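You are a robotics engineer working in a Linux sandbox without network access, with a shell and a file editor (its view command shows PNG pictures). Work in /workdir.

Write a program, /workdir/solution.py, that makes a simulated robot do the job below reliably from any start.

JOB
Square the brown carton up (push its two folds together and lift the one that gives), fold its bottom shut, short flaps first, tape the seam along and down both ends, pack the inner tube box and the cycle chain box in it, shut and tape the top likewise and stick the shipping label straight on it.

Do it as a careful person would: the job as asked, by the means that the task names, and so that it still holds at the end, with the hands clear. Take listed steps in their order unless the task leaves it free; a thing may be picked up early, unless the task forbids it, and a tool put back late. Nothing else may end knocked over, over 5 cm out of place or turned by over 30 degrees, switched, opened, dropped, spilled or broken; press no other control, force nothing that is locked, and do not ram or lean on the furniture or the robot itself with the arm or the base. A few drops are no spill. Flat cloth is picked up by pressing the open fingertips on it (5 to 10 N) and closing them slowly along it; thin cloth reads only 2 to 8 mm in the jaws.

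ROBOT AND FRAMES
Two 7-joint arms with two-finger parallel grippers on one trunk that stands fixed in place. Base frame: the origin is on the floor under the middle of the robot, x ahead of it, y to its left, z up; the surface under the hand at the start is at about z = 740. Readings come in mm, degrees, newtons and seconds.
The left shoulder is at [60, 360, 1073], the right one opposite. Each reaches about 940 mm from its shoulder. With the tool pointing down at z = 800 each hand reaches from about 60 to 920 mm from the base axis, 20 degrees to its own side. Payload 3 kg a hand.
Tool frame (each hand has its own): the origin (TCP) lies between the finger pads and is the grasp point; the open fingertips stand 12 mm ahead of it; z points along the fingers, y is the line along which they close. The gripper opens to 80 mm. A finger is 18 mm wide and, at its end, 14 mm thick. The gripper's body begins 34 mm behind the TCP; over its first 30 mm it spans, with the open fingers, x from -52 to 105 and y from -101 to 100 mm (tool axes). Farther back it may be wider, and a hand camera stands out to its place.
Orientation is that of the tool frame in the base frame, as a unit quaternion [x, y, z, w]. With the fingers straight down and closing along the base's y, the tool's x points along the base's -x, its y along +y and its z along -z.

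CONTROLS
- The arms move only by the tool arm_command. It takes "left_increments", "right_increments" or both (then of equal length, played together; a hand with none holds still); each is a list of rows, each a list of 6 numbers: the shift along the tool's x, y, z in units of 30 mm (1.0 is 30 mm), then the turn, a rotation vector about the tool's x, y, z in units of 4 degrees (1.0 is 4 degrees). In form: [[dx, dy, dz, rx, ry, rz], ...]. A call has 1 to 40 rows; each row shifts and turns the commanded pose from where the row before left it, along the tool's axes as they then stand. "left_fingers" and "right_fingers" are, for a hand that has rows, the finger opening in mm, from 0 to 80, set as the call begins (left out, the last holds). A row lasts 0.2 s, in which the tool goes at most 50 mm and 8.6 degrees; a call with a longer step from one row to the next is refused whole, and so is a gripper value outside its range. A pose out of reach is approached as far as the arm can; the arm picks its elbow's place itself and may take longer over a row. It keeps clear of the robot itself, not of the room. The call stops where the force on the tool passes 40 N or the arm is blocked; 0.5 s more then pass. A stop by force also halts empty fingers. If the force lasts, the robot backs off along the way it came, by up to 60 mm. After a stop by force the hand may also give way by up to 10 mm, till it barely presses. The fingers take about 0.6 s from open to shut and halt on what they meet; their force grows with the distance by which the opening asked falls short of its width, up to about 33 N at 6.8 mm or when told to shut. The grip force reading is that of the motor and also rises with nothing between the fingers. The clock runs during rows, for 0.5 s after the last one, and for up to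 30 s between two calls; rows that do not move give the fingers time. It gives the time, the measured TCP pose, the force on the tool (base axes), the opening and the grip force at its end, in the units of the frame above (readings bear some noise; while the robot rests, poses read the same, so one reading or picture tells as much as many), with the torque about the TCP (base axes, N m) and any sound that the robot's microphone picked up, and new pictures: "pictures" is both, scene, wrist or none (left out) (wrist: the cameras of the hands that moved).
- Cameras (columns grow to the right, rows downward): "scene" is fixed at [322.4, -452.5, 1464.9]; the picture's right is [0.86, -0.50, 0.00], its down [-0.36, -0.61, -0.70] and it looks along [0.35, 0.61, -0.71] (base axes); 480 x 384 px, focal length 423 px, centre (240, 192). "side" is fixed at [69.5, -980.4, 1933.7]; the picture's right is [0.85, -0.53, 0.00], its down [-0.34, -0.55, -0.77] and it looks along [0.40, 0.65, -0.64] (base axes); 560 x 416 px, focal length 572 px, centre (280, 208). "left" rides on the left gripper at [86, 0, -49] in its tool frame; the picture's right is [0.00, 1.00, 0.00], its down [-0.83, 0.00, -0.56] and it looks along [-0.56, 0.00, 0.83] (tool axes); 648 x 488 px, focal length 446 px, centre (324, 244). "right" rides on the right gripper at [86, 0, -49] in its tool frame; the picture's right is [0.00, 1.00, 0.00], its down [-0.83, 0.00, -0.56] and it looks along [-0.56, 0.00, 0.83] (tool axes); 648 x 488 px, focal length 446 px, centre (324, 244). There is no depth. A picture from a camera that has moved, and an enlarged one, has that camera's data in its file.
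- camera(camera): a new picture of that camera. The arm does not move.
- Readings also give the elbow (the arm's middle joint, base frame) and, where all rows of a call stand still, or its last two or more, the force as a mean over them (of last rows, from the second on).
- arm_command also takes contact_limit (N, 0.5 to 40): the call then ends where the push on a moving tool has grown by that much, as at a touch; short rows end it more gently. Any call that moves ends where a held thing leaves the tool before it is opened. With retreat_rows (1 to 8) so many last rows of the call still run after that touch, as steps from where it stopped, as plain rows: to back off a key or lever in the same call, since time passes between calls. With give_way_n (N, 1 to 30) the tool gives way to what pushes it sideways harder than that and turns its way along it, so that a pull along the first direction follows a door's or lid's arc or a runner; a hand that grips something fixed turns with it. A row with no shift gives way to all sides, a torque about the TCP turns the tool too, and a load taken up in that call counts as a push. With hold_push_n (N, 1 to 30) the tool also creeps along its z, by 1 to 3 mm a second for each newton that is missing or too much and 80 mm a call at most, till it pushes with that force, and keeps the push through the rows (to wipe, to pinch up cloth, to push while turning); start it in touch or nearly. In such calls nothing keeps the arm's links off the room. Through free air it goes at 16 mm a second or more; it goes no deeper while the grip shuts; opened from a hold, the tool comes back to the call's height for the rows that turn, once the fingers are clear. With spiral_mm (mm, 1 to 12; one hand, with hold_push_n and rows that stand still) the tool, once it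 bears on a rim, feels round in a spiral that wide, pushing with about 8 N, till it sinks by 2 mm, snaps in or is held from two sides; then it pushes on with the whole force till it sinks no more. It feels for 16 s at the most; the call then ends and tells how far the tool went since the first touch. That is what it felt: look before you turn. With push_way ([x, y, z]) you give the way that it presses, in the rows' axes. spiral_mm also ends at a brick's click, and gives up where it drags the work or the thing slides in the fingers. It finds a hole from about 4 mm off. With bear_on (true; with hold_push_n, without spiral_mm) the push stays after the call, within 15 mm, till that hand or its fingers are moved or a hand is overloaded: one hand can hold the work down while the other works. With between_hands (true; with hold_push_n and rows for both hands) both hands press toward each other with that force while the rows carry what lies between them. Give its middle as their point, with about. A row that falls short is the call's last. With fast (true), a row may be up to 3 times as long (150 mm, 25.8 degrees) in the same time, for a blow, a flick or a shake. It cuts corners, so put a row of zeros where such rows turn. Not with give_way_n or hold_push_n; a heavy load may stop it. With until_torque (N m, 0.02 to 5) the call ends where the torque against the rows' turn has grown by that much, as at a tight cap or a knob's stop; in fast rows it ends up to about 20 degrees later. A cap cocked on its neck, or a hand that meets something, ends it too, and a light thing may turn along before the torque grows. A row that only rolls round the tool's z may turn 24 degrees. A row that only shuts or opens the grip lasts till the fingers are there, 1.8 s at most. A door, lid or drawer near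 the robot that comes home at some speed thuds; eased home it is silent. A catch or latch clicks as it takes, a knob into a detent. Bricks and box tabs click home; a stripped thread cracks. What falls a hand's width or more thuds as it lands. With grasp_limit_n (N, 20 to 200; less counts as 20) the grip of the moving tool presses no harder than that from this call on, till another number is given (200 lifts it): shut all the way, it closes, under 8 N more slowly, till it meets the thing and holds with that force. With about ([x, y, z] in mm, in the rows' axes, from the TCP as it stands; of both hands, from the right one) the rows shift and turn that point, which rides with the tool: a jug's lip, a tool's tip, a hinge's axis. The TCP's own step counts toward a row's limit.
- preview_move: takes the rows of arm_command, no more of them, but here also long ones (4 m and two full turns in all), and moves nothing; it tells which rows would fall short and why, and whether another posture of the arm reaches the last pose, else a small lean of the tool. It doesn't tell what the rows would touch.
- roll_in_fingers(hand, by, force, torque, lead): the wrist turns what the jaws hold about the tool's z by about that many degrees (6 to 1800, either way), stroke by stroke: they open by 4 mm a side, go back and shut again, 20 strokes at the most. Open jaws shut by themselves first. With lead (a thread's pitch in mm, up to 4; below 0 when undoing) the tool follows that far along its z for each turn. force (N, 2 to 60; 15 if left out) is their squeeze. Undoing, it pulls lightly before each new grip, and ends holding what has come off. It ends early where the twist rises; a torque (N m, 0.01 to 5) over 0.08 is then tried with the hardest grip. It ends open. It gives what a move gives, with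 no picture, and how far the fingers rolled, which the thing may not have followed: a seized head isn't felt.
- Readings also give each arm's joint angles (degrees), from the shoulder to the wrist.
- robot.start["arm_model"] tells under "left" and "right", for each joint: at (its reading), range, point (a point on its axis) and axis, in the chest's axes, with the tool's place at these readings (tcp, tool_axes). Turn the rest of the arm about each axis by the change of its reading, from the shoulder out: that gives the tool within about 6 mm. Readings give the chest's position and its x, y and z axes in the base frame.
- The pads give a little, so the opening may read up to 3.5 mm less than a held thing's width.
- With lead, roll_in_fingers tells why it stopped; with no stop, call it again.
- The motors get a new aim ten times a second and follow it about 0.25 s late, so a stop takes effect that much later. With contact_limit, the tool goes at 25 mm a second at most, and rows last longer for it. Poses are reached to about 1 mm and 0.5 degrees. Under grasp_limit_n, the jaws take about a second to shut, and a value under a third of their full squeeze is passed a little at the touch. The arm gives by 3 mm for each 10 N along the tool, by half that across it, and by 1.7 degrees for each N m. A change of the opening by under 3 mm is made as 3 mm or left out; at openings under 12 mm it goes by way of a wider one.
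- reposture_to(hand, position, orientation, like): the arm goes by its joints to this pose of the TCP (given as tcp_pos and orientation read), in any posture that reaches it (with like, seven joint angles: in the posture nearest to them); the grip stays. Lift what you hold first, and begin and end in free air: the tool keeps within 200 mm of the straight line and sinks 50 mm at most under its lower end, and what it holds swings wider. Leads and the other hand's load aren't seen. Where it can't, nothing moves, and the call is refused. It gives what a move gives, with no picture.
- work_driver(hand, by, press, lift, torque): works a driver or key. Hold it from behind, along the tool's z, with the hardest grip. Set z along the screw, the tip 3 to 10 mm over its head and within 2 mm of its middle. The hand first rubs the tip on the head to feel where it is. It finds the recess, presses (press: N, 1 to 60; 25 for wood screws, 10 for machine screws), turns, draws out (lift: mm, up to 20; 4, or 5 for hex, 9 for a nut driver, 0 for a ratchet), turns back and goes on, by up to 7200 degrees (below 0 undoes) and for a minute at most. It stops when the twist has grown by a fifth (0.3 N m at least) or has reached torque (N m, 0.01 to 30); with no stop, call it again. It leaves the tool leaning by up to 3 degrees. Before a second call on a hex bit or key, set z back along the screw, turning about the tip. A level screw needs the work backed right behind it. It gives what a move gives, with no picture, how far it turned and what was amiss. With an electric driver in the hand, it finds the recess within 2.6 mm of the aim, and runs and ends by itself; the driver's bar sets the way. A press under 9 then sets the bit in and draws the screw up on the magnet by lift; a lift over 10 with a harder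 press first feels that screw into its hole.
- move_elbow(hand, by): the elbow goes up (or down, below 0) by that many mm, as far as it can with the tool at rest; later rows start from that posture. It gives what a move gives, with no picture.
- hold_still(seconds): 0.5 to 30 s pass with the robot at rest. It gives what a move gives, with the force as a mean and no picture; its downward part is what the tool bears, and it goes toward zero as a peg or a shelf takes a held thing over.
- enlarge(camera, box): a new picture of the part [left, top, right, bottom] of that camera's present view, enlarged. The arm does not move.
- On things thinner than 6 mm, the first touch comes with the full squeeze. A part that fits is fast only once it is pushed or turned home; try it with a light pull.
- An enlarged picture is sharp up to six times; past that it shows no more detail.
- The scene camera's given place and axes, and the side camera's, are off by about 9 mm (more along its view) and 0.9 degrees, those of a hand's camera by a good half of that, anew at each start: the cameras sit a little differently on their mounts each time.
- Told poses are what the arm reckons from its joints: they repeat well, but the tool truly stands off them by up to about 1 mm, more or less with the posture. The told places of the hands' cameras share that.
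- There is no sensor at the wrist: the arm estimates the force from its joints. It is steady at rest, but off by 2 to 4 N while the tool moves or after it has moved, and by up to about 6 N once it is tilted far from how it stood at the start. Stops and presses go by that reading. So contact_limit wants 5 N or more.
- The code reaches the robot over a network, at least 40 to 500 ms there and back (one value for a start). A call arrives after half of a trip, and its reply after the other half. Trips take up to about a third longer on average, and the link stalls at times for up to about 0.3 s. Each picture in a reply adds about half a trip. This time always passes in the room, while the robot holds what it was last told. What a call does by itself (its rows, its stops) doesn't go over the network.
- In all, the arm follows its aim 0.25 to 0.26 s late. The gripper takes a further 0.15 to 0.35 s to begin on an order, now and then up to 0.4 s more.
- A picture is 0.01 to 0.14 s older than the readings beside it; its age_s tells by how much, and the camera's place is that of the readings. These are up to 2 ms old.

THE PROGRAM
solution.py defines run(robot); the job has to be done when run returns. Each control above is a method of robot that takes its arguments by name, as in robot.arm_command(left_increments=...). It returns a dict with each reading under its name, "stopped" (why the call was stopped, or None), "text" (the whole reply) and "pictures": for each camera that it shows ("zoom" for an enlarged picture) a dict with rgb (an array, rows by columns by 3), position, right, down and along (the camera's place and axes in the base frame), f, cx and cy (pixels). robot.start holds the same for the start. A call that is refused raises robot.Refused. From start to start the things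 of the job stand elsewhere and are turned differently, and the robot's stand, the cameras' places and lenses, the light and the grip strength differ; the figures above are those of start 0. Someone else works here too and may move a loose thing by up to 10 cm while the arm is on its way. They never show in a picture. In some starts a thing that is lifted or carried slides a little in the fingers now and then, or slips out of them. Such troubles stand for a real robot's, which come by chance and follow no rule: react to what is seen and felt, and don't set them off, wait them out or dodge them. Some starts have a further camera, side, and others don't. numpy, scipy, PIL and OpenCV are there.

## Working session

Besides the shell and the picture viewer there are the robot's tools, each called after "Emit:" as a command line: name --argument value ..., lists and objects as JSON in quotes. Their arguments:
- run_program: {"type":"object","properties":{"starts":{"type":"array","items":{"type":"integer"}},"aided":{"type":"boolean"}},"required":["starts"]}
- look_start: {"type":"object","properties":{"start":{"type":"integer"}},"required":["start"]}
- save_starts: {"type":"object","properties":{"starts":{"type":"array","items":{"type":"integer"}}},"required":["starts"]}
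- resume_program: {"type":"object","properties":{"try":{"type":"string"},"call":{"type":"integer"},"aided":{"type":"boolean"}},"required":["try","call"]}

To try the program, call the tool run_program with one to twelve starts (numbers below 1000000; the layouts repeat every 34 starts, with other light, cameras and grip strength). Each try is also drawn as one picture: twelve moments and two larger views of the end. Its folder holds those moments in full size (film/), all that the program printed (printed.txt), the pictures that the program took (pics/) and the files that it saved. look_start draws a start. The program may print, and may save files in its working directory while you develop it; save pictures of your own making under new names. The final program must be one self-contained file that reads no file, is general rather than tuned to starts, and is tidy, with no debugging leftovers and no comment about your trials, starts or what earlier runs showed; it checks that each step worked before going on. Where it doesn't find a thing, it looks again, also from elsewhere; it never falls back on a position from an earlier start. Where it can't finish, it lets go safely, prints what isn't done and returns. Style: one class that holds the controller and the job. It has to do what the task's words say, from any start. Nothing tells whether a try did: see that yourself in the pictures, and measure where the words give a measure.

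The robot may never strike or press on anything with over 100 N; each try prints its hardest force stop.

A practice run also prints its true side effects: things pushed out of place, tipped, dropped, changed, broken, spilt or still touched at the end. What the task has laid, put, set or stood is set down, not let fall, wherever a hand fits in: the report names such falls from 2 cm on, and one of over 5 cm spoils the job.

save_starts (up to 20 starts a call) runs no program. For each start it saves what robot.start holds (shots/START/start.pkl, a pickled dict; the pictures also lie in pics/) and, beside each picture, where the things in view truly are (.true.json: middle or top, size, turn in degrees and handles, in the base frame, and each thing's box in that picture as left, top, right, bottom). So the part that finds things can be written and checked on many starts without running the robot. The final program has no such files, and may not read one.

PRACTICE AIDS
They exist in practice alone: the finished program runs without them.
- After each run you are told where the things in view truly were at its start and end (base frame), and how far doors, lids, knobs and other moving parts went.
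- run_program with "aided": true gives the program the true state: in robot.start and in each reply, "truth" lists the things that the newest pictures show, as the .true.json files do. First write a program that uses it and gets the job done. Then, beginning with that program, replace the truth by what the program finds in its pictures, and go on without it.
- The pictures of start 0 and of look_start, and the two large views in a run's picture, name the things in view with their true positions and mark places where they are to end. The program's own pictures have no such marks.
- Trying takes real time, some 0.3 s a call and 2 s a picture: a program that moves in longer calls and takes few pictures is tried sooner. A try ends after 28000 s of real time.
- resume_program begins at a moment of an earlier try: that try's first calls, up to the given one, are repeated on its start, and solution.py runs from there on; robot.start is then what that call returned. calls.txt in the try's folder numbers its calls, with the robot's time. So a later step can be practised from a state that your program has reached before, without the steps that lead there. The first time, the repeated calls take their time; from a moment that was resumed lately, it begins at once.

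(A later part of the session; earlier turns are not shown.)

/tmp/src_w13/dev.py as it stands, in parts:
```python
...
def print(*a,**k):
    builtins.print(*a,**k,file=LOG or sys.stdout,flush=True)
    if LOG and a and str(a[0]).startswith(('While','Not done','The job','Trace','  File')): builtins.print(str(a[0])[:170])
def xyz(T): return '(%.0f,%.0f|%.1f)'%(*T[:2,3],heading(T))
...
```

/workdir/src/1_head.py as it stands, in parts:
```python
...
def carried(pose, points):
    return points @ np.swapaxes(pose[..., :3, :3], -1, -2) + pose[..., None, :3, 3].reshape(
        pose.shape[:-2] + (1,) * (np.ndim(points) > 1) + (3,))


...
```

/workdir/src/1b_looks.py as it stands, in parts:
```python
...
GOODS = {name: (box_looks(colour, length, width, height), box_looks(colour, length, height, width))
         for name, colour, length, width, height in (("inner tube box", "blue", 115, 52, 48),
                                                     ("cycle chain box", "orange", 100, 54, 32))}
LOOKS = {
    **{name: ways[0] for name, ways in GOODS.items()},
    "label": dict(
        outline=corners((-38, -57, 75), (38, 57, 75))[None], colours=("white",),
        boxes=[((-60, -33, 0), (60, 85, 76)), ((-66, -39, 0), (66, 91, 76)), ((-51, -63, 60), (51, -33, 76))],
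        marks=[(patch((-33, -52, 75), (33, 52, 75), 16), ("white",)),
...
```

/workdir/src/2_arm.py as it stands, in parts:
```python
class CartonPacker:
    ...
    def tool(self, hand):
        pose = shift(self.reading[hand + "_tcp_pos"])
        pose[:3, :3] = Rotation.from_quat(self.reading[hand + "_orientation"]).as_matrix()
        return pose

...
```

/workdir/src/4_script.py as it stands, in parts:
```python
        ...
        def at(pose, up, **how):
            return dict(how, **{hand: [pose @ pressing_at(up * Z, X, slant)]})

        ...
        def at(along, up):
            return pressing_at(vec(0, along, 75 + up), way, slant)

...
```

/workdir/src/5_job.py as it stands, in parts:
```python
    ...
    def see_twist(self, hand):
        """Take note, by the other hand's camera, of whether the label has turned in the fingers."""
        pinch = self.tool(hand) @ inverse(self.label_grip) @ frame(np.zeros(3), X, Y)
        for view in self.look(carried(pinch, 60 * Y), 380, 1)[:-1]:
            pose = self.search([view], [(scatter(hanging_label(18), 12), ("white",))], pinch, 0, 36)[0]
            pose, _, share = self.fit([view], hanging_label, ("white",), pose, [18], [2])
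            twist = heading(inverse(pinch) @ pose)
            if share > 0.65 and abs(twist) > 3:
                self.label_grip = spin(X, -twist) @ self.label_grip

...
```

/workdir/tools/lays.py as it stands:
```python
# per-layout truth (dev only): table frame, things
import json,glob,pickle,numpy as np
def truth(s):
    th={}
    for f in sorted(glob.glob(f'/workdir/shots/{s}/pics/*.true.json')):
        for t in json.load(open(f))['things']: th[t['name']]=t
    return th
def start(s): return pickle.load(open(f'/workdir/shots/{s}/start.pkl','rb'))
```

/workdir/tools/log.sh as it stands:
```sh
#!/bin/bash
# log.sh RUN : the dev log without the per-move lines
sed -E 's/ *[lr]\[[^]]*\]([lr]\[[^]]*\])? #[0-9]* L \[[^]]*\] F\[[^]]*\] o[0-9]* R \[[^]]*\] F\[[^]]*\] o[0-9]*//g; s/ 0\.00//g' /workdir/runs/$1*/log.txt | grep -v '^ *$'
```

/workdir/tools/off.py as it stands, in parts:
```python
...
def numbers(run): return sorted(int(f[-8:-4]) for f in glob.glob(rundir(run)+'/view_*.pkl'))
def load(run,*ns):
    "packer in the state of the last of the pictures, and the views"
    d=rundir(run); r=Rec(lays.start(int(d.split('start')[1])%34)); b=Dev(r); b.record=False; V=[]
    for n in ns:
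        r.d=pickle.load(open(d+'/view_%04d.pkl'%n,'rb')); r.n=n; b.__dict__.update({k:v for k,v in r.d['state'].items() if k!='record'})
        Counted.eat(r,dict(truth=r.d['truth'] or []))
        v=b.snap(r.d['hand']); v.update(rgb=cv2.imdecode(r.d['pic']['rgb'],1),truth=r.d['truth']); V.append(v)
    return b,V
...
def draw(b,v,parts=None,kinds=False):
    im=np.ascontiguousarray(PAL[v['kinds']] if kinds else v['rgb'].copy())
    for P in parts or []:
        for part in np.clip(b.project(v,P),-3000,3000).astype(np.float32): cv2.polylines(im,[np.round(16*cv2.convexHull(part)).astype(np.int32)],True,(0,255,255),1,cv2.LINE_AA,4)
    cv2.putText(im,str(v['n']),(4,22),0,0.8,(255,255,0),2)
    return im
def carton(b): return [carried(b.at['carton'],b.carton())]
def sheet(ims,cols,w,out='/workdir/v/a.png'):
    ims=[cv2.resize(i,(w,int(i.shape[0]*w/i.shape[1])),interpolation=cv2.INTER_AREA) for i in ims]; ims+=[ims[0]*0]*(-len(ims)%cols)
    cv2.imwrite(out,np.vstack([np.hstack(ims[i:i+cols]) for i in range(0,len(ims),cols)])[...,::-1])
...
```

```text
truly, at the end (base frame, mm): brown carton middle [624.0, -336.0, 787.0], turned 157.0 degrees; inner tube box middle [615.0, -248.0, 771.0], turned -113.0 degrees; brown carton inside top [653.0, -265.0, 748.0], turned 157.0 degrees; cycle chain box middle [682.0, -276.0, 763.0], turned 67.0 degrees; shipping label middle [621.0, -287.0, 835.0], turned -113.0 degrees; brown carton back top flap middle [663.0, -227.0, 833.0], turned to 90.2 degrees (shut 90.0, open 0.0); brown carton right top flap middle [583.0, -234.0, 829.0], turned to 89.9 degrees (shut 90.0, open 0.0); brown carton back wall middle [677.0, -192.0, 787.0], turned to 92.4 degrees (shut 90.0, open 0.0); brown carton front top flap middle [638.0, -301.0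, 833.0], turned to 90.2 degrees (shut 90.0, open 0.0); brown carton right wall middle [547.0, -220.0, 787.0], turned to 87.6 degrees (shut 90.0, open 0.0); brown carton left top flap middle [718.0, -294.0, 829.0], turned to 89.9 degrees (shut 90.0, open 0.0); brown carton back bottom flap middle [663.0, -227.0, 742.0], turned to 90.0 degrees (shut 90.0, open 0.0); label feeder middle [846.0, -145.0, 777.0], turned -130.0 degrees; brown carton left wall middle [754.0, -307.0, 787.0], turned to 87.6 degrees (shut 90.0, open 0.0); brown carton front bottom flap middle [638.0, -301.0, 742.0], turned to 90.0 degrees (shut 90.0, open 0.0); brown carton left bottom flap middle [718.0, -294.0, 745.0], turned to 89.7 degrees (shut 90.0, open 0.0)
truly, parts that move: brown carton back bottom flap turns from 90 (shut) to 0 (open) degrees: 0 at the start, -2 to 90.3 on the way, 90 at the end; brown carton back wall turns from 90 (shut) to 0 (open) degrees: 178 at the start, 45 to 178 on the way, 92.4 at the end; brown carton front bottom flap turns from 90 (shut) to 0 (open) degrees: 0 at the start, 0 to 90.3 on the way, 90 at the end; brown carton left bottom flap turns from 90 (shut) to 0 (open) degrees: 0 at the start, 0 to 115.6 on the way, 89.7 at the end; brown carton left wall turns from 90 (shut) to 0 (open) degrees: 2 at the start, 2 to 135 on the way, 87.6 at the end; brown carton back top flap turns from 90 (shut) to 0 (open) degrees: 0 at the start, -1.6 to 90.3 on the way, 90.2 at the end; brown carton front top flap turns from 90 (shut) to 0 (open) degrees: 0 at the start, -1.9 to 90.3 on the way, 90.2 at the end; brown carton left top flap turns from 90 (shut) to 0 (open) degrees: 0 at the start, -0.1 to 115.9 on the way, 89.9 at the end
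The job is done.

start 234: the program ran to its end; ended at 1649 s after 753 calls; force stops 0; side effects: none; picture: runs/102_start234/film.png
truly, at the start (base frame, mm): brown carton middle [385.0, 107.0, 742.0], turned -17.0 degrees; inner tube box middle [439.0, 306.0, 764.0], turned -70.0 degrees; brown carton inside top [374.0, 70.0, 818.0], turned -17.0 degrees; cycle chain box middle [299.0, 311.0, 756.0], turned 38.0 degrees; shipping label middle [539.0, 393.0, 815.0], turned -92.0 degrees; brown carton back wall middle [529.0, 64.0, 751.0], turned to 178.0 degrees (shut 90.0, open 0.0); brown carton back bottom flap middle [504.0, -17.0, 751.0], turned to 0.0 degrees (shut 90.0, open 0.0); brown carton back top flap middle [553.0, 144.0, 751.0], turned to 0.0 degrees (shut 90.0, open 0.0); brown carton front bottom flap middle [361.0, 27.0, 742.0], turned to 0.0 degrees (shut 90.0, open 0.0); brown carton left wall middle [352.0, 118.0, 748.0], turned to 2.0 degrees (shut 90.0, open 0.0); brown carton left bottom flap middle [328.0, 41.0, 748.0], turned to 0.0 degrees (shut 90.0, open 0.0); brown carton front top flap middle [410.0, 188.0, 742.0], turned to 0.0 degrees (shut 90.0, open 0.0); brown carton left top flap middle [375.0, 194.0, 748.0], turned to 0.0 degrees (shut 90.0, open 0.0); carton leaflet middle [783.0, 69.0, 873.0], turned -93.0 degrees; red tape gun middle [452.0, -233.0, 769.0], turned 5.0 degrees; label feeder middle [565.0, 392.0, 777.0], turned -92.0 degrees
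truly, at the end (base frame, mm): brown carton middle [461.0, 23.0, 787.0], turned 121.0 degrees; inner tube box middle [510.0, 85.0, 771.0], turned 32.0 degrees; brown carton inside top [527.0, 62.0, 748.0], turned 121.0 degrees; cycle chain box middle [543.0, 29.0, 763.0], turned 30.0 degrees; shipping label middle [548.0, 92.0, 835.0], turned -149.0 degrees; brown carton right top flap middle [489.0, 122.0, 829.0], turned to 89.9 degrees (shut 90.0, open 0.0); brown carton front top flap middle [493.0, 42.0, 833.0], turned to 90.2 degrees (shut 90.0, open 0.0); brown carton left top flap middle [567.0, -4.0, 829.0], turned to 89.9 degrees (shut 90.0, open 0.0); brown carton back top flap middle [563.0, 76.0, 833.0], turned to 90.2 degrees (shut 90.0, open 0.0); brown carton right wall middle [472.0, 155.0, 787.0], turned to 92.3 degrees (shut 90.0, open 0.0); brown carton left wall middle [585.0, -37.0, 787.0], turned to 92.3 degrees (shut 90.0, open 0.0); brown carton back wall middle [596.0, 95.0, 787.0], turned to 87.7 degrees (shut 90.0, open 0.0); brown carton front bottom flap middle [493.0, 42.0, 742.0], turned to 90.0 degrees (shut 90.0, open 0.0); brown carton left bottom flap middle [567.0, -4.0, 745.0], turned to 89.7 degrees (shut 90.0, open 0.0); carton leaflet middle [783.0, 69.0, 873.0], turned -93.0 degrees; brown carton back bottom flap middle [563.0, 76.0, 742.0], turned to 90.0 degrees (shut 90.0, open 0.0)
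truly, parts that move: brown carton back wall turns from 90 (shut) to 0 (open) degrees: 178 at the start, 45 to 178 on the way, 87.7 at the end; brown carton back bottom flap turns from 90 (shut) to 0 (open) degrees: 0 at the start, -2.1 to 90.3 on the way, 90 at the end; brown carton back top flap turns from 90 (shut) to 0 (open) degrees: 0 at the start, -1.9 to 90.3 on the way, 90.2 at the end; brown carton front bottom flap turns from 90 (shut) to 0 (open) degrees: 0 at the start, -0.1 to 90.3 on the way, 90 at the end; brown carton left wall turns from 90 (shut) to 0 (open) degrees: 2 at the start, 2 to 135 on the way, 92.3 at the end; brown carton left bottom flap turns from 90 (shut) to 0 (open) degrees: 0 at the start, 0 to 116 on the way, 89.7 at the end; brown carton front top flap turns from 90 (shut) to 0 (open) degrees: 0 at the start, 0 to 90.3 on the way, 90.2 at the end; brown carton left top flap turns from 90 (shut) to 0 (open) degrees: 0 at the start, 0 to 116.1 on the way, 89.9 at the end
While packing the cycle chain box, a move fell short: out of reach; looking again.
While packing the cycle chain box, a move fell short: out of reach; looking again.
While packing the cycle chain box, a move fell short: out of reach; looking again.
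While taking the label, a move fell short: stopped in row 3 (left hand): the held thing left the tool; the commanded pose is now the measured one; looking again.
The job is done.

start 219: the program ran to its end; ended at 1217 s after 597 calls; force stops 0; side effects: none; picture: runs/102_start219/film.png
truly, at the start (base frame, mm): brown carton middle [499.0, 219.0, 742.0], turned -71.0 degrees; inner tube box middle [568.0, 430.0, 764.0], turned -170.0 degrees; brown carton inside top [461.0, 207.0, 818.0], turned -71.0 degrees; cycle chain box middle [458.0, 432.0, 756.0], turned -87.0 degrees; shipping label middle [594.0, 546.0, 815.0], turned -93.0 degrees; brown carton back top flap middle [627.0, 105.0, 751.0], turned to 0.0 degrees (shut 90.0, open 0.0); brown carton right top flap middle [635.0, 70.0, 744.0], turned to -0.0 degrees (shut 90.0, open 0.0); brown carton back wall middle [547.0, 78.0, 751.0], turned to 178.0 degrees (shut 90.0, open 0.0); label feeder middle [620.0, 544.0, 777.0], turned -93.0 degrees; red tape gun middle [602.0, -133.0, 769.0], turned 5.0 degrees; brown carton back bottom flap middle [468.0, 50.0, 751.0], turned to 0.0 degrees (shut 90.0, open 0.0); brown carton right bottom flap middle [483.0, 18.0, 744.0], turned to -0.0 degrees (shut 90.0, open 0.0); brown carton left wall middle [488.0, 253.0, 748.0], turned to 2.0 degrees (shut 90.0, open 0.0); brown carton front top flap middle [578.0, 247.0, 742.0], turned to 0.0 degrees (shut 90.0, open 0.0); brown carton left bottom flap middle [412.0, 227.0, 748.0], turned to 0.0 degrees (shut 90.0, open 0.0); brown carton left top flap middle [563.0, 278.0, 748.0], turned to 0.0 degrees (shut 90.0, open 0.0)
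truly, at the end (base frame, mm): brown carton middle [508.0, 106.0, 787.0], turned -177.0 degrees; inner tube box middle [482.0, 181.0, 770.0], turned 93.0 degrees; brown carton inside top [504.0, 183.0, 748.0], turned -177.0 degrees; cycle chain box middle [537.0, 184.0, 762.0], turned -87.0 degrees; shipping label middle [490.0, 151.0, 835.0], turned -87.0 degrees; brown carton right top flap middle [433.0, 178.0, 829.0], turned to 89.9 degrees (shut 90.0, open 0.0); brown carton back top flap middle [508.0, 222.0, 833.0], turned to 90.2 degrees (shut 90.0, open 0.0); brown carton front top flap middle [506.0, 144.0, 833.0], turned to 90.2 degrees (shut 90.0, open 0.0); brown carton right wall middle [395.0, 178.0, 787.0], turned to 92.2 degrees (shut 90.0, open 0.0); brown carton left top flap middle [581.0, 188.0, 829.0], turned to 89.9 degrees (shut 90.0, open 0.0); brown carton back wall middle [506.0, 260.0, 787.0], turned to 87.8 degrees (shut 90.0, open 0.0); brown carton front bottom flap middle [506.0, 144.0, 742.0], turned to 90.0 degrees (shut 90.0, open 0.0); brown carton back bottom flap middle [508.0, 222.0, 742.0], turned to 90.0 degrees (shut 90.0, open 0.0); red tape gun middle [605.0, -133.0, 769.0], turned 5.0 degrees; brown carton left wall middle [619.0, 188.0, 787.0], turned to 92.2 degrees (shut 90.0, open 0.0); brown carton left bottom flap middle [581.0, 188.0, 745.0], turned to 89.7 degrees (shut 90.0, open 0.0)
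truly, parts that move: brown carton back top flap turns from 90 (shut) to 0 (open) degrees: 0 at the start, -1.9 to 90.3 on the way, 90.2 at the end; brown carton right top flap turns from 90 (shut) to 0 (open) degrees: -0 at the start, -0 to 114.7 on the way, 89.9 at the end; brown carton back wall turns from 90 (shut) to 0 (open) degrees: 178 at the start, 45 to 178 on the way, 87.8 at the end; brown carton back bottom flap turns from 90 (shut) to 0 (open) degrees: 0 at the start, -2.1 to 90.3 on the way, 90 at the end; brown carton right bottom flap turns from 90 (shut) to 0 (open) degrees: -0 at the start, -0 to 115.5 on the way, 89.7 at the end; brown carton left wall turns from 90 (shut) to 0 (open) degrees: 2 at the start, 2 to 135 on the way, 92.2 at the end; brown carton front top flap turns from 90 (shut) to 0 (open) degrees: 0 at the start, -0.1 to 90.3 on the way, 90.2 at the end; brown carton left bottom flap turns from 90 (shut) to 0 (open) degrees: 0 at the start, 0 to 116.1 on the way, 89.7 at the end
The job is done.

start 214: the program ran to its end; ended at 1868 s after 963 calls; force stops 2, the hardest at 40 N; side effects: none; picture: runs/102_start214/film.png
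truly, at the start (base frame, mm): brown carton middle [709.0, 106.0, 742.0], turned -153.0 degrees; inner tube box middle [597.0, 393.0, 764.0], turned -89.0 degrees; brown carton inside top [691.0, 141.0, 818.0], turned -153.0 degrees; cycle chain box middle [523.0, 360.0, 756.0], turned -93.0 degrees; shipping label middle [714.0, 393.0, 815.0], turned -63.0 degrees; brown carton right top flap middle [580.0, -49.0, 744.0], turned to -0.0 degrees (shut 90.0, open 0.0); brown carton right wall middle [543.0, 22.0, 744.0], turned to 2.0 degrees (shut 90.0, open 0.0); brown carton back top flap middle [613.0, -37.0, 751.0], turned to 0.0 degrees (shut 90.0, open 0.0); brown carton back wall middle [575.0, 38.0, 751.0], turned to 178.0 degrees (shut 90.0, open 0.0); brown carton right bottom flap middle [507.0, 94.0, 744.0], turned to -0.0 degrees (shut 90.0, open 0.0); brown carton back bottom flap middle [537.0, 113.0, 751.0], turned to 0.0 degrees (shut 90.0, open 0.0); red tape gun middle [652.0, -233.0, 769.0], turned 5.0 degrees; label feeder middle [738.0, 405.0, 777.0], turned -63.0 degrees; brown carton front top flap middle [746.0, 31.0, 742.0], turned to 0.0 degrees (shut 90.0, open 0.0); brown carton front bottom flap middle [671.0, 181.0, 742.0], turned to 0.0 degrees (shut 90.0, open 0.0); brown carton left top flap middle [776.0, 50.0, 748.0], turned to 0.0 degrees (shut 90.0, open 0.0)
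truly, at the end (base frame, mm): brown carton middle [568.0, 95.0, 787.0], turned -1.0 degrees; inner tube box middle [533.0, 20.0, 771.0], turned -90.0 degrees; brown carton inside top [567.0, 18.0, 748.0], turned -1.0 degrees; cycle chain box middle [595.0, 18.0, 763.0], turned 89.0 degrees; shipping label middle [714.0, 393.0, 815.0], turned -63.0 degrees; brown carton back top flap middle [559.0, -28.0, 856.0], turned to 52.5 degrees (shut 90.0, open 0.0); brown carton front top flap middle [567.0, 65.0, 856.0], turned to 53.0 degrees (shut 90.0, open 0.0); brown carton left top flap middle [490.0, 18.0, 830.0], turned to 88.8 degrees (shut 90.0, open 0.0); brown carton right top flap middle [637.0, 19.0, 830.0], turned to 88.8 degrees (shut 90.0, open 0.0); brown carton back wall middle [559.0, -58.0, 787.0], turned to 87.6 degrees (shut 90.0, open 0.0); red tape gun middle [593.0, -183.0, 767.0], turned 0.0 degrees; brown carton left wall middle [451.0, 21.0, 787.0], turned to 92.4 degrees (shut 90.0, open 0.0); brown carton right wall middle [675.0, 16.0, 787.0], turned to 92.4 degrees (shut 90.0, open 0.0); brown carton back bottom flap middle [559.0, -20.0, 742.0], turned to 90.0 degrees (shut 90.0, open 0.0); brown carton left bottom flap middle [490.0, 18.0, 745.0], turned to 89.7 degrees (shut 90.0, open 0.0); planet pinion middle [538.0, -415.0, 745.0], turned -76.0 degrees
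truly, parts that move: brown carton right top flap turns from 90 (shut) to 0 (open) degrees: -0 at the start, -0 to 115.1 on the way, 88.8 at the end; brown carton right wall turns from 90 (shut) to 0 (open) degrees: 2 at the start, 2 to 135 on the way, 92.4 at the end; brown carton back top flap turns from 90 (shut) to 0 (open) degrees: 0 at the start, -1.4 to 90.3 on the way, 52.5 at the end; brown carton back wall turns from 90 (shut) to 0 (open) degrees: 178 at the start, 45 to 178 on the way, 87.6 at the end; brown carton right bottom flap turns from 90 (shut) to 0 (open) degrees: -0 at the start, -0 to 115.6 on the way, 89.7 at the end; brown carton back bottom flap turns from 90 (shut) to 0 (open) degrees: 0 at the start, -1.9 to 90.3 on the way, 90 at the end; brown carton front top flap turns from 90 (shut) to 0 (open) degrees: 0 at the start, -1.8 to 90.3 on the way, 53 at the end; brown carton front bottom flap turns from 90 (shut) to 0 (open) degrees: 0 at the start, -0.2 to 90.3 on the way, 90 at the end
While packing the inner tube box, a move fell short: stopped in row 22 (left hand): the force on the tool changed by as much as was asked; the commanded pose now lies on 
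While packing the inner tube box, a move fell short: stopped in row 4 (left hand): the force on the tool passed its limit at 40 N (the readings are from after the stop); 
While packing the inner tube box, a move fell short: stopped in row 4 (left hand): the force on the tool passed its limit at 40 N (the readings are from after the stop); 
While taping the top, a move fell short: stopped in row 10 (right hand): the held thing left the tool; the commanded pose is now the measured one; looking again.
While putting the tape gun back, the tape gun is not found; looking again.
While putting the tape gun back, the tape gun is not found; looking again.
While putting the tape gun back, the tape gun is not found; looking again.
While putting the tape gun back, the tape gun is not found; looking again.
While putting the tape gun back, the tape gun is not found; looking again.
While putting the tape gun back, the tape gun is not found; looking again.
While putting the tape gun back, the tape gun is not found; looking again.
While putting the tape gun back, the tape gun is not found; looking again.
Not done: putting the tape gun back and what follows it (it failed again and again).

start 207: the program ran to its end; ended at 1361 s after 638 calls; force stops 0; side effects: none; picture: runs/102_start207/film.png
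truly, at the start (base frame, mm): brown carton middle [518.0, 163.0, 742.0], turned -66.0 degrees; inner tube box middle [551.0, 414.0, 764.0], turned 27.0 degrees; brown carton inside top [482.0, 147.0, 818.0], turned -66.0 degrees; cycle chain box middle [738.0, 280.0, 756.0], turned -41.0 degrees; shipping label middle [730.0, 456.0, 815.0], turned -110.0 degrees; brown carton back bottom flap middle [501.0, -8.0, 751.0], turned to 0.0 degrees (shut 90.0, open 0.0); brown carton back wall middle [578.0, 26.0, 751.0], turned to 178.0 degrees (shut 90.0, open 0.0); brown carton right bottom flap middle [519.0, -38.0, 744.0], turned to -0.0 degrees (shut 90.0, open 0.0); brown carton front bottom flap middle [441.0, 130.0, 742.0], turned to 0.0 degrees (shut 90.0, open 0.0); brown carton right wall middle [592.0, -6.0, 744.0], turned to 2.0 degrees (shut 90.0, open 0.0); brown carton left bottom flap middle [431.0, 163.0, 748.0], turned to 0.0 degrees (shut 90.0, open 0.0); brown carton left wall middle [504.0, 196.0, 748.0], turned to 2.0 degrees (shut 90.0, open 0.0); brown carton back top flap middle [655.0, 60.0, 751.0], turned to 0.0 degrees (shut 90.0, open 0.0); brown carton right top flap middle [665.0, 26.0, 744.0], turned to -0.0 degrees (shut 90.0, open 0.0); brown carton front top flap middle [595.0, 197.0, 742.0], turned to 0.0 degrees (shut 90.0, open 0.0); brown carton left top flap middle [577.0, 228.0, 748.0], turned to 0.0 degrees (shut 90.0, open 0.0)
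truly, at the end (base frame, mm): brown carton middle [575.0, 176.0, 787.0], turned -1.0 degrees; inner tube box middle [529.0, 99.0, 771.0], turned 87.0 degrees; brown carton inside top [573.0, 99.0, 748.0], turned -1.0 degrees; cycle chain box middle [597.0, 99.0, 762.0], turned 87.0 degrees; shipping label middle [549.0, 68.0, 835.0], turned -91.0 degrees; brown carton back top flap middle [566.0, 61.0, 833.0], turned to 90.2 degrees (shut 90.0, open 0.0); brown carton left top flap middle [496.0, 99.0, 829.0], turned to 89.9 degrees (shut 90.0, open 0.0); brown carton right top flap middle [644.0, 100.0, 829.0], turned to 89.9 degrees (shut 90.0, open 0.0); red tape gun middle [603.0, -182.0, 769.0], turned 5.0 degrees; brown carton back wall middle [565.0, 23.0, 787.0], turned to 87.6 degrees (shut 90.0, open 0.0); brown carton front top flap middle [574.0, 138.0, 833.0], turned to 90.2 degrees (shut 90.0, open 0.0); brown carton left wall middle [458.0, 101.0, 787.0], turned to 92.4 degrees (shut 90.0, open 0.0); brown carton right wall middle [682.0, 97.0, 787.0], turned to 92.4 degrees (shut 90.0, open 0.0); brown carton back bottom flap middle [566.0, 61.0, 742.0], turned to 90.0 degrees (shut 90.0, open 0.0); brown carton right bottom flap middle [644.0, 100.0, 745.0], turned to 89.7 degrees (shut 90.0, open 0.0); brown carton left bottom flap middle [496.0, 99.0, 745.0], turned to 89.7 degrees (shut 90.0, open 0.0)
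truly, parts that move: brown carton back bottom flap turns from 90 (shut) to 0 (open) degrees: 0 at the start, -1.9 to 90.3 on the way, 90 at the end; brown carton back wall turns from 90 (shut) to 0 (open) degrees: 178 at the start, 45 to 178 on the way, 87.6 at the end; brown carton right bottom flap turns from 90 (shut) to 0 (open) degrees: -0 at the start, -0 to 115.6 on the way, 89.7 at the end; brown carton front bottom flap turns from 90 (shut) to 0 (open) degrees: 0 at the start, -0.3 to 90.3 on the way, 90 at the end; brown carton right wall turns from 90 (shut) to 0 (open) degrees: 2 at the start, 2 to 135 on the way, 92.4 at the end; brown carton left bottom flap turns from 90 (shut) to 0 (open) degrees: 0 at the start, 0 to 115.6 on the way, 89.7 at the end; brown carton left wall turns from 90 (shut) to 0 (open) degrees: 2 at the start, 2 to 135 on the way, 92.4 at the end; brown carton back top flap turns from 90 (shut) to 0 (open) degrees: 0 at the start, -7.7 to 90.3 on the way, 90.2 at the end
While packing the inner tube box, the left hand is empty; looking again.
While taping the top, a move fell short: stopped in row 5 (left hand): the held thing left the tool; the commanded pose is now the measured one; looking again.
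The job is done.
```

```bash
cd /workdir; for s in 211 218 216 228 231 233 234 219 207; do echo $s $(grep -h -o "TWIST.*\|LABEL.*" runs/102_start$s/log.txt | tr '\n' ' '); done; tools/log.sh 102_start214 | grep -A60 -m1 "== packing" | cut -c1-420
```

```text
211 TWIST -1.5 [-5.4 1.4 -0.2] sag [16.4] share 0.79 #578 LABEL -0.2 [-30.1 17.5 20. ] -98.0
218 TWIST 2.6 [-2.2 -2.5 -0.3] sag [15.6] share 0.97 #685 LABEL -0.6 [34.7 20.5 20. ] -97.0
216 TWIST 2.6 [-2. -2.2 0.2] sag [16.2] share 0.94 #678 LABEL 0.6 [36.6 19.2 20. ] -97.0
228 TWIST -0.6 [-3.4 -1.8 -3.3] sag [17.7] share 0.97 #599 LABEL -0.5 [-34.2 -20.4 20. ] 75.0
231 TWIST 3.4 [-0.8 -3.4 -0. ] sag [16.2] share 0.97 #542 LABEL -4.8 [30.4 23.2 20. ] -102.0
233 TWIST -2.1 [-0.2 5.4 -1. ] sag [18.4] share 0.64 #621 LABEL -0.2 [-33.9 21.1 20. ] -113.0
234 TWIST 1.1 [ 1.9 -1.5 -1.7] sag [16.5] share 0.83 #698 LABEL 0.5 [35. 20. 20.] -149.0
219 TWIST -0.9 [-0.7 -0.3 -0. ] sag [17.6] share 1.00 #537 LABEL 0.5 [-32.6 22.1 20. ] -87.0
207 TWIST -1.2 [-2.8 -1.6 -2.3] sag [17.5] share 0.94 #578 LABEL -0.2 [-33.4 21.2 20. ] -91.0
== packing the inner tube box #305 t713 cpu121
<inner [ 1.4 -0.4] 0.5>  pack the inner tube box: 3/6 score 1 #314 {97/99}   !stop #318 L [597 369 792] F[-2 -2  0] o70 R [ 280 -600 1270] F[-1  0  1] o40
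[] [-20.   28.5  17.  128.6 -20.2  24.6 -75.1] [-12.  -44.5 -21.5 125.4 -15.   96.8 -29.5]
While packing the inner tube box, a move fell short: stopped in row 22 (left hand): the force on the tool changed by as much as was asked; the commanded pose now lies on the row's line, as far along as the tool got; looking again.
    C q0.89 standing (569,62|14.8) sh 88 [0 1 1 1]  err [ 0.7 -0.4 -0.2] lw=92 rw=92 #327
== packing the inner tube box #327 t754 cpu123
<inner [ 1.  -0.9] 0.1>  drag the inner tube box: 14/72 score 13 #344 {99/101}   !stop #350 L [590 388 803] F[ 1 -1  1] o12 R [ 280 -600 1270] F[1 1 1] o40
[] [  2.2  26.1 -11.3 131.1 -84.9   5.2 -72.1] [-18.7 -43.  -17.7 125.7 -12.1  95.7 -33.2]
While packing the inner tube box, a move fell short: stopped in row 4 (left hand): the force on the tool passed its limit at 40 N (the readings are from after the stop); the commanded pose is now the measured one; looking again.
    C q0.89 standing (569,62|14.5) sh 88 [0 1 1 1]  err [ 0.9 -0.4 -0.2] lw=92 rw=92 #359
== packing the inner tube box #359 t815 cpu128
<inner [ 0.9 -1.2] 0.0>
    C q0.94 standing (569,62|14.6) sh 88 [0 1 1 0]  err [ 1.  -0.4 -0.2] lw=92 rw=92 #380
== packing the cycle chain box #380 t852 cpu130
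<cycle [ 1.  -1.1] -0.4>
    C q0.88 standing (569,62|14.9) sh 87 [0 1 2 1]  err [ 0.9 -0.7 -0.2] lw=92 rw=92 #392
== packing the inner tube box #392 t870 cpu132
<inner [ 1.5 -0.5] 0.6>  drag the inner tube box: 14/72 score 14 #406 {97/98}   !stop #412 L [591 388 802] F[0 0 0] o12 R [ 280 -600 1270] F[1 1 0] o40
[] [  32.1   30.9  -35.8  140.4  -26.1   -8.  -118.3] [-15.2 -43.7 -19.7 125.5 -13.6  96.3 -31.3]
While packing the inner tube box, a move fell short: stopped in row 4 (left hand): the force on the tool passed its limit at 40 N (the readings are from after the stop); the commanded pose is now the measured one; looking again.
    C q0.90 standing (568,63|14.6) sh 88 [0 1 1 0]  err [ 1.4 -0.8 -0.2] lw=92 rw=92 #421
== packing the inner tube box #421 t924 cpu137
<inner [ 1.2 -0. ] -0.0>
    C q0.92 standing (569,63|14.5) sh 88 [0 5 1 0]  err [ 0.5 -0.8 -0.2] lw=92 rw=92 #440
== packing the cycle chain box #440 t954 cpu139
<cycle [ 0.9 -1. ] -0.2>  drag the cycle chain box: 9/144 score 18 #452 {101/106}[l 4.9>9.8 +2mm o-0.2]
    C q0.86 standing (569,62|14.8) sh 87 [0 1 0 0]  err [ 0.8 -0.5 -0.2] lw=92 rw=92 #467
== packing the cycle chain box #467 t1008 cpu150
<cycle [ 0.2 -0.8] 0.2>  pack the cycle chain box: 11/60 score 20 #479 {92/92}(thud1)
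    C q0.91 standing (570,63|15.0) sh 88 [0 0 1 0]  err [ 0.3  0.1 -0.2] lw=92 rw=92 #498
== packing the inner tube box #498 t1070 cpu153
<inner [ 1.4 -0.4] 0.3>  drag the inner tube box: 30/288 score 16 #509 {113/114}[l 3.5>9.1 +2mm o+0.1]
    C q0.92 standing (569,63|15.0) sh 88 [0 0 1 0]  err [ 0.7 -0.3 -0.2] lw=92 rw=92 #523
== packing the inner tube box #523 t1117 cpu162
<inner [ 1.  -0.3] -0.2>  pack the inner tube box: 0/25 score 17 #535 {120/120}
    C q0.89 standing (570,63|15.1) sh 88 [1 0 1 0]  err [ 0.4 -0.2 -0.2] lw=92 rw=92 #552
== folding the top's short flaps #552 t1172 cpu165
  fold the short flaps: 0/1 score 19 #555 {155/167}{115/120}
    C q0.98 standing (570,63|15.2) sh 88 [ 0  0 69 70]  err [ 0.4 -0.3 -0.2] ltf=68 lw=92 rtf=68 rw=92 #570
== folding the top's long flaps #570 t1216 cpu166
  fold the long flaps: 0/4 score 12 #573 {119/154}{212/214}
    C q0.90 standing (569,63|15.4) sh 87 [54 53 79 84]  err [ 1.  -0.4 -0.2] Ktf=52 ftf=53 lw=92 rw=92 #606
== taping the top #606 t1306 cpu169
  turn the carton: 6/30 score 20 #608 {113/113}{131/131}
    C q0.99 standing (562,19|88.9) sh 88 [54 53 83 84]  err [ 0.8 -0.5 -0.2] Ktf=52 ftf=53 lw=92 rw=92 #626
== taping the top #626 t1351 cpu178
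<tape  [0.  0.4] -1.1>  take the tape gun: 0/1 score 20 #635 {122/123}(h 3.5)   !stop #643 L [652 -83 991] F[1 0 0] o44 R [ 622 -251  902] F[-1  1  1] o0
[] [ 21.9  34.9  16.1  84.5   4.   53.2 -57.7] [  0.1  17.8  10.9 122.3  -5.2  40.3  10.5]
While taping the top, a move fell short: stopped in row 10 (right hand): the held thing left the tool; the commanded pose is now the measured one; looking again.
    C q0.96 standing (563,19|88.9) sh 87 [54 53 84 78]  err [ 0.6 -0.5 -0.2] Ktf=52 ftf=53 lw=92 rw=92 #651
== putting the tape gun back #651 t1397 cpu180
<tape gun?><tape gun?><tape gun?><tape gun?>While putting the tape gun back, the tape gun is not found; looking again.
    C q0.91 standing (563,19|88.9) sh 88 [54 52 80 75]  err [ 0.3 -0.7 -0.2] Ktf=52 ftf=53 lw=92 rw=92 #689
== putting the tape gun back #689 t1454 cpu183
<tape gun?><tape gun?><tape gun?><tape gun?>While putting the tape gun back, the tape gun is not found; looking again.
    C q0.86 standing (563,19|89.0) sh 87 [53 52 84 80]  err [ 0.4 -0.5 -0.2] Ktf=52 ftf=53 rw=92 #730
== putting the tape gun back #730 t1519 cpu187
<tape gun?><tape gun?><tape gun?><tape gun?>While putting the tape gun back, the tape gun is not found; looking again.
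    C q0.94 standing (563,19|89.0) sh 88 [54 52 80 84]  err [ 0.5 -0.8 -0.2] Ktf=52 ftf=53 lw=92 rw=92 #769
== putting the tape gun back #769 t1577 cpu191
<tape gun?><tape gun?><tape gun?><tape gun?>While putting the tape gun back, the tape gun is not found; looking again.
```

View /workdir/runs/102_start214/film.png

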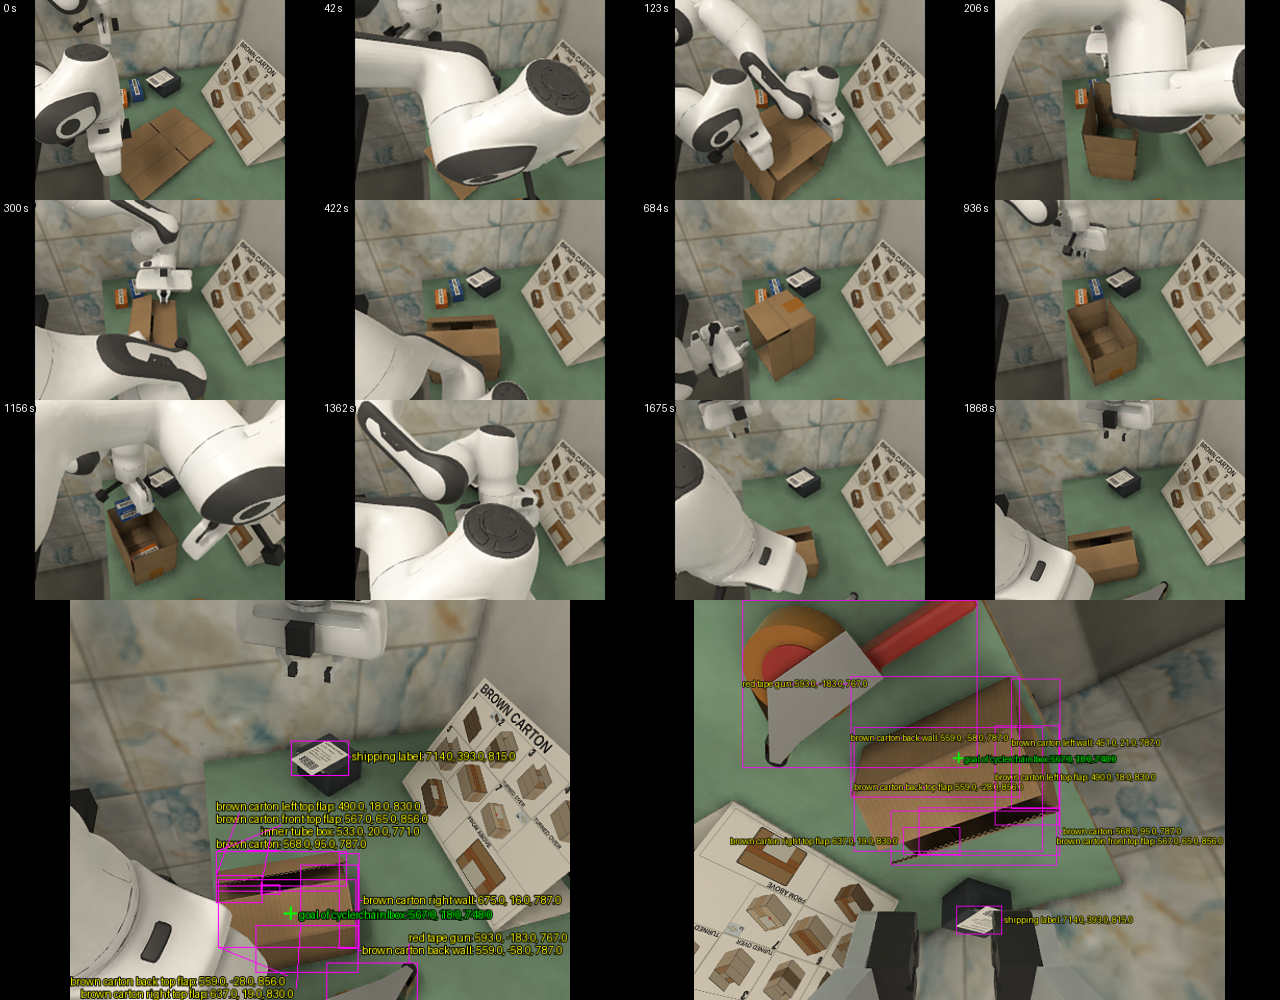

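```bash
cd /workdir && sed -i 's/if share > 0.65 and abs(twist) > 3:/if share > 0.65 and abs(twist) > 6:/' src/5_job.py && sed -n '345,351p' runs/102_start214/calls.txt | cut -c1-200; ls runs/102_start214/view_03[0-9]*.pkl | sed 's/.*view_//' | tr '\n' ' '; echo; ls runs/102_start214/view_06[4-9]*.pkl | sed 's/.*view_//' | tr '\n' ' '; for s in 216 207 234; do echo; echo "--- $s"; tools/log.sh 102_start$s | grep -A40 -m1 "== packing" | sed '/== folding/,$d' | grep -v "^    C q" | cut -c1-260; done
```

```text
345 790.2 s hold_still
346 790.5 s camera
347 792.3 s arm_command
348 794.5 s arm_command
349 796.0 s arm_command
350 797.6 s arm_command
351 800.8 s arm_command
0303.pkl 0305.pkl 0308.pkl 0311.pkl 0316.pkl 0325.pkl 0327.pkl 0332.pkl 0337.pkl 0339.pkl 0346.pkl 0357.pkl 0359.pkl 0364.pkl 0369.pkl 0371.pkl 0378.pkl 0380.pkl 0384.pkl 0386.pkl 0390.pkl 0392.pkl 0397.pkl 
0642.pkl 0649.pkl 0651.pkl 0656.pkl 0658.pkl 0662.pkl 0664.pkl 0668.pkl 0670.pkl 0674.pkl 0676.pkl 0679.pkl 0683.pkl 0687.pkl 0689.pkl 0695.pkl 0697.pkl 
--- 216
== packing the inner tube box #356 t912 cpu254
<inner [1.4 0.1] 0.5>  pack the inner tube box: 0/22 score 1 #366 {116/118}
== packing the cycle chain box #387 t983 cpu257
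<cycle [-0.8  0.3] -0.4>  pack the cycle chain box: 4/15 score 20 #396 {84/99}   !stop #400 L [ 280  450 1271] F[-1  0  3] o58 R [755 -23 784] F[0 1 0] o72
[] [ -1.8 -56.4  -9.9 133.6  -8.3 102.2  -9.1] [  5.7  70.5  36.2  58.3 -39.1  61.8 -32.4]
While packing the cycle chain box, a move fell short: stopped in row 22 (right hand): the force on the tool changed by as much as was asked; the commanded pose now lies on the row's line, as far along as the tool got; looking again.
<cycle [-1.4  1.3] 0.4>
== packing the cycle chain box #411 t1033 cpu259
<cycle [-0.6  0.6] 0.2>  pack the cycle chain box: 0/22 score 20 #427 {102/109}(thud1)

--- 207
== packing the inner tube box #287 t683 cpu156
<inner [ 0.3 -1.1] 0.3>  pack the inner tube box: 20/34 score 20 #294 {110/110}While packing the inner tube box, the left hand is empty; looking again.
== packing the inner tube box #307 t721 cpu159
<inner [ 0.6 -1.4] -0.5>  pack the inner tube box: 24/42 score 20 #320 {107/109}
== packing the cycle chain box #338 t781 cpu162
<cycle [ 1.2 -0.4] -0.3>  pack the cycle chain box: 13/17 score 6 #347 {87/88}(thud1)

--- 234
== packing the inner tube box #302 t750 cpu296
<inner [ 0.4 -0.8] 0.0>  pack the inner tube box: 19/28 score 1 #311 {121/121}
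== packing the cycle chain box #331 t804 cpu299
<cycle [0.3 0.4] -0.2>  pack the cycle chain box: 4/7 score 6 #342 {83/101}   !stop #348 L [ 280  300 1270] F[1 1 0] o40 R [316 325 972] F[-1  1 -4] o53
['right hand out of reach, approached as far as the arm can: row 11 (row 11: the arm would meet the other arm; short by 8.0 mm and 0.0 degrees)'] [-22.5 -61.3  16.7 133.6  15.2 106.1 -10. ] [  26.7   67.    76.3   73.1  -63.7   84.4 -121.8]
While packing the cycle chain box, a move fell short: out of reach; looking again.
== packing the cycle chain box #361 t871 cpu302
<cycle [-1.6  1.6] -0.6>  pack the cycle chain box: 2/4 score 6 #377 {80/101}   !stop #383 L [ 280  300 1270] F[1 0 1] o40 R [314 326 969] F[ 1  2 -3] o53
['right hand out of reach, approached as far as the arm can: row 11 (row 11: the arm would meet the other arm; short by 10.0 mm and 0.0 degrees)'] [-23.5 -61.5  17.3 133.5  15.6 106.3 -10.4] [  26.7   70.2   80.1   72.6  -68.6   87.3 -120.5]
While packing the cycle chain box, a move fell short: out of reach; looking again.
== packing the cycle chain box #397 t947 cpu305
<cycle [-0.3 -0.4] -0.1>  pack the cycle chain box: 4/6 score 5 #415 {92/92}   !stop #421 L [ 280  300 1270] F[-1  1 -2] o40 R [313 328 970] F[ 0  2 -5] o53
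['right hand out of reach, approached as far as the arm can: row 11 (row 11: the arm would meet the other arm; short by 10.0 mm and 0.0 degrees)'] [-21.8 -61.3  16.6 133.7  15.  105.8  -9.7] [ 27.3  69.   78.2  72.1 -66.3  86.   58.5]
While packing the cycle chain box, a move fell short: out of reach; looking again.
== packing the cycle chain box #434 t1023 cpu307
<cycle [-0.3  0.7] 0.3>  pack the cycle chain box: 5/6 score 5 #454 {92/92}(thud1)
```

```bash
cd /workdir && python3 - <<'EOF'
import sys; sys.path.insert(0,'tools')
from off import *
ims=[]
for run,ns in (('102_start214',(316,346,408,656,658,662)),('102_start216',(398,)),('102_start207',(296,))):
    for n in ns:
        n=min(numbers(run),key=lambda k:abs(k-n)); b,V=load(run,n)
        ims.append(draw(b,V[0],carton(b)+[carried(b.at[k],b.looks[k]['outline']) for k in b.things if k in LOOKS and k!='leaflet']))
        print(run,n,V[0]['hand'],{k:xyz(p) for k,p in b.at.items()},'tool',b.tool(V[0]['hand'])[:3,3],b.tool(V[0]['hand'])[:3,2]*10,b.tool(V[0]['hand'])[:3,0]*10, [b.looks[k]['size'] for k in GOODS])
sheet(ims,4,480)
EOF
sed -n '293,304p' runs/102_start207/calls.txt
```

```text
102_start214 316 left {'inner tube box': '(597,392|-88.5)', 'cycle chain box': '(523,361|86.2)', 'label': '(715,394|-62.3)', 'tape gun': '(652,-232|5.0)', 'leaflet': '(916,123|1.8)', 'carton': '(568,62|14.7)'} tool [597.8 369.3 893.9] [  0.  -0. -10.] [-0.3 10.  -0. ] [(115, 52, 48), (100, 54, 32)]
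102_start214 346 left {'inner tube box': '(596,392|-88.9)', 'cycle chain box': '(523,361|86.2)', 'label': '(715,394|-62.3)', 'tape gun': '(652,-232|5.0)', 'leaflet': '(916,123|1.8)', 'carton': '(569,62|14.8)'} tool [590.4 388.8 912.6] [ 3.7  2.2 -9. ] [7.7 4.7 4.3] [(115, 52, 48), (100, 54, 32)]
102_start214 408 left {'inner tube box': '(597,392|-88.4)', 'cycle chain box': '(522,359|86.6)', 'label': '(715,394|-62.3)', 'tape gun': '(652,-232|5.0)', 'leaflet': '(916,123|1.8)', 'carton': '(569,62|14.9)'} tool [590.5 388.  911.9] [ 3.6  2.2 -9.1] [7.7 4.8 4.2] [(115, 52, 48), (100, 54, 32)]
102_start214 656 left {'inner tube box': '(563,95|18.0)', 'cycle chain box': '(583,38|14.8)', 'label': '(715,394|-62.3)', 'tape gun': '(655,-232|3.9)', 'leaflet': '(916,123|1.8)', 'carton': '(563,19|88.9)'} tool [655.6 -82.8 990.8] [ 0.  -2.6 -9.7] [-0.   9.7 -2.6] [(115, 52, 48), (100, 54, 32)]
102_start214 658 right {'inner tube box': '(563,95|18.0)', 'cycle chain box': '(583,38|14.8)', 'label': '(715,394|-62.3)', 'tape gun': '(655,-232|3.9)', 'leaflet': '(916,123|1.8)', 'carton': '(563,19|88.9)'} tool [ 610.7 -309.  1022.6] [  0.  -0. -10.] [-5.  -8.7  0. ] [(115, 52, 48), (100, 54, 32)]
102_start214 662 left {'inner tube box': '(563,95|18.0)', 'cycle chain box': '(583,38|14.8)', 'label': '(715,394|-62.3)', 'tape gun': '(655,-232|3.9)', 'leaflet': '(916,123|1.8)', 'carton': '(563,19|88.9)'} tool [ 654.9   18.  1088.2] [-0.  -2.6 -9.7] [-0.   9.7 -2.6] [(115, 52, 48), (100, 54, 32)]
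102_start216 398 right {'inner tube box': '(595,-289|3.0)', 'cycle chain box': '(761,-2|-107.4)', 'label': '(924,-205|-115.5)', 'tape gun': '(439,-556|-39.8)', 'leaflet': '(885,-485|-45.3)', 'carton': '(580,-313|-0.0)'} tool [755.1 -22.4 878. ] [ -0.   0. -10.] [-3.  -9.6 -0. ] [(115, 52, 48), (100, 54, 32)]
102_start207 296 left {'inner tube box': '(552,413|27.3)', 'cycle chain box': '(738,280|-41.0)', 'label': '(730,458|-109.6)', 'tape gun': '(603,-183|4.8)', 'leaflet': '(841,64|-4.3)', 'carton': '(472,17|-0.0)'} tool [552.1 413.2 893.8] [  0.   0. -10.] [-8.9 -4.5 -0. ] [(115, 52, 48), (100, 54, 32)]
293 691.4 s camera
294 694.4 s reposture_to
295 695.5 s hold_still
296 695.6 s camera
297 697.1 s arm_command
298 702.2 s arm_command
299 708.1 s arm_command
300 711.1 s arm_command
301 715.0 s arm_command
302 717.2 s reposture_to
303 718.1 s reposture_to
304 719.2 s hold_still
```

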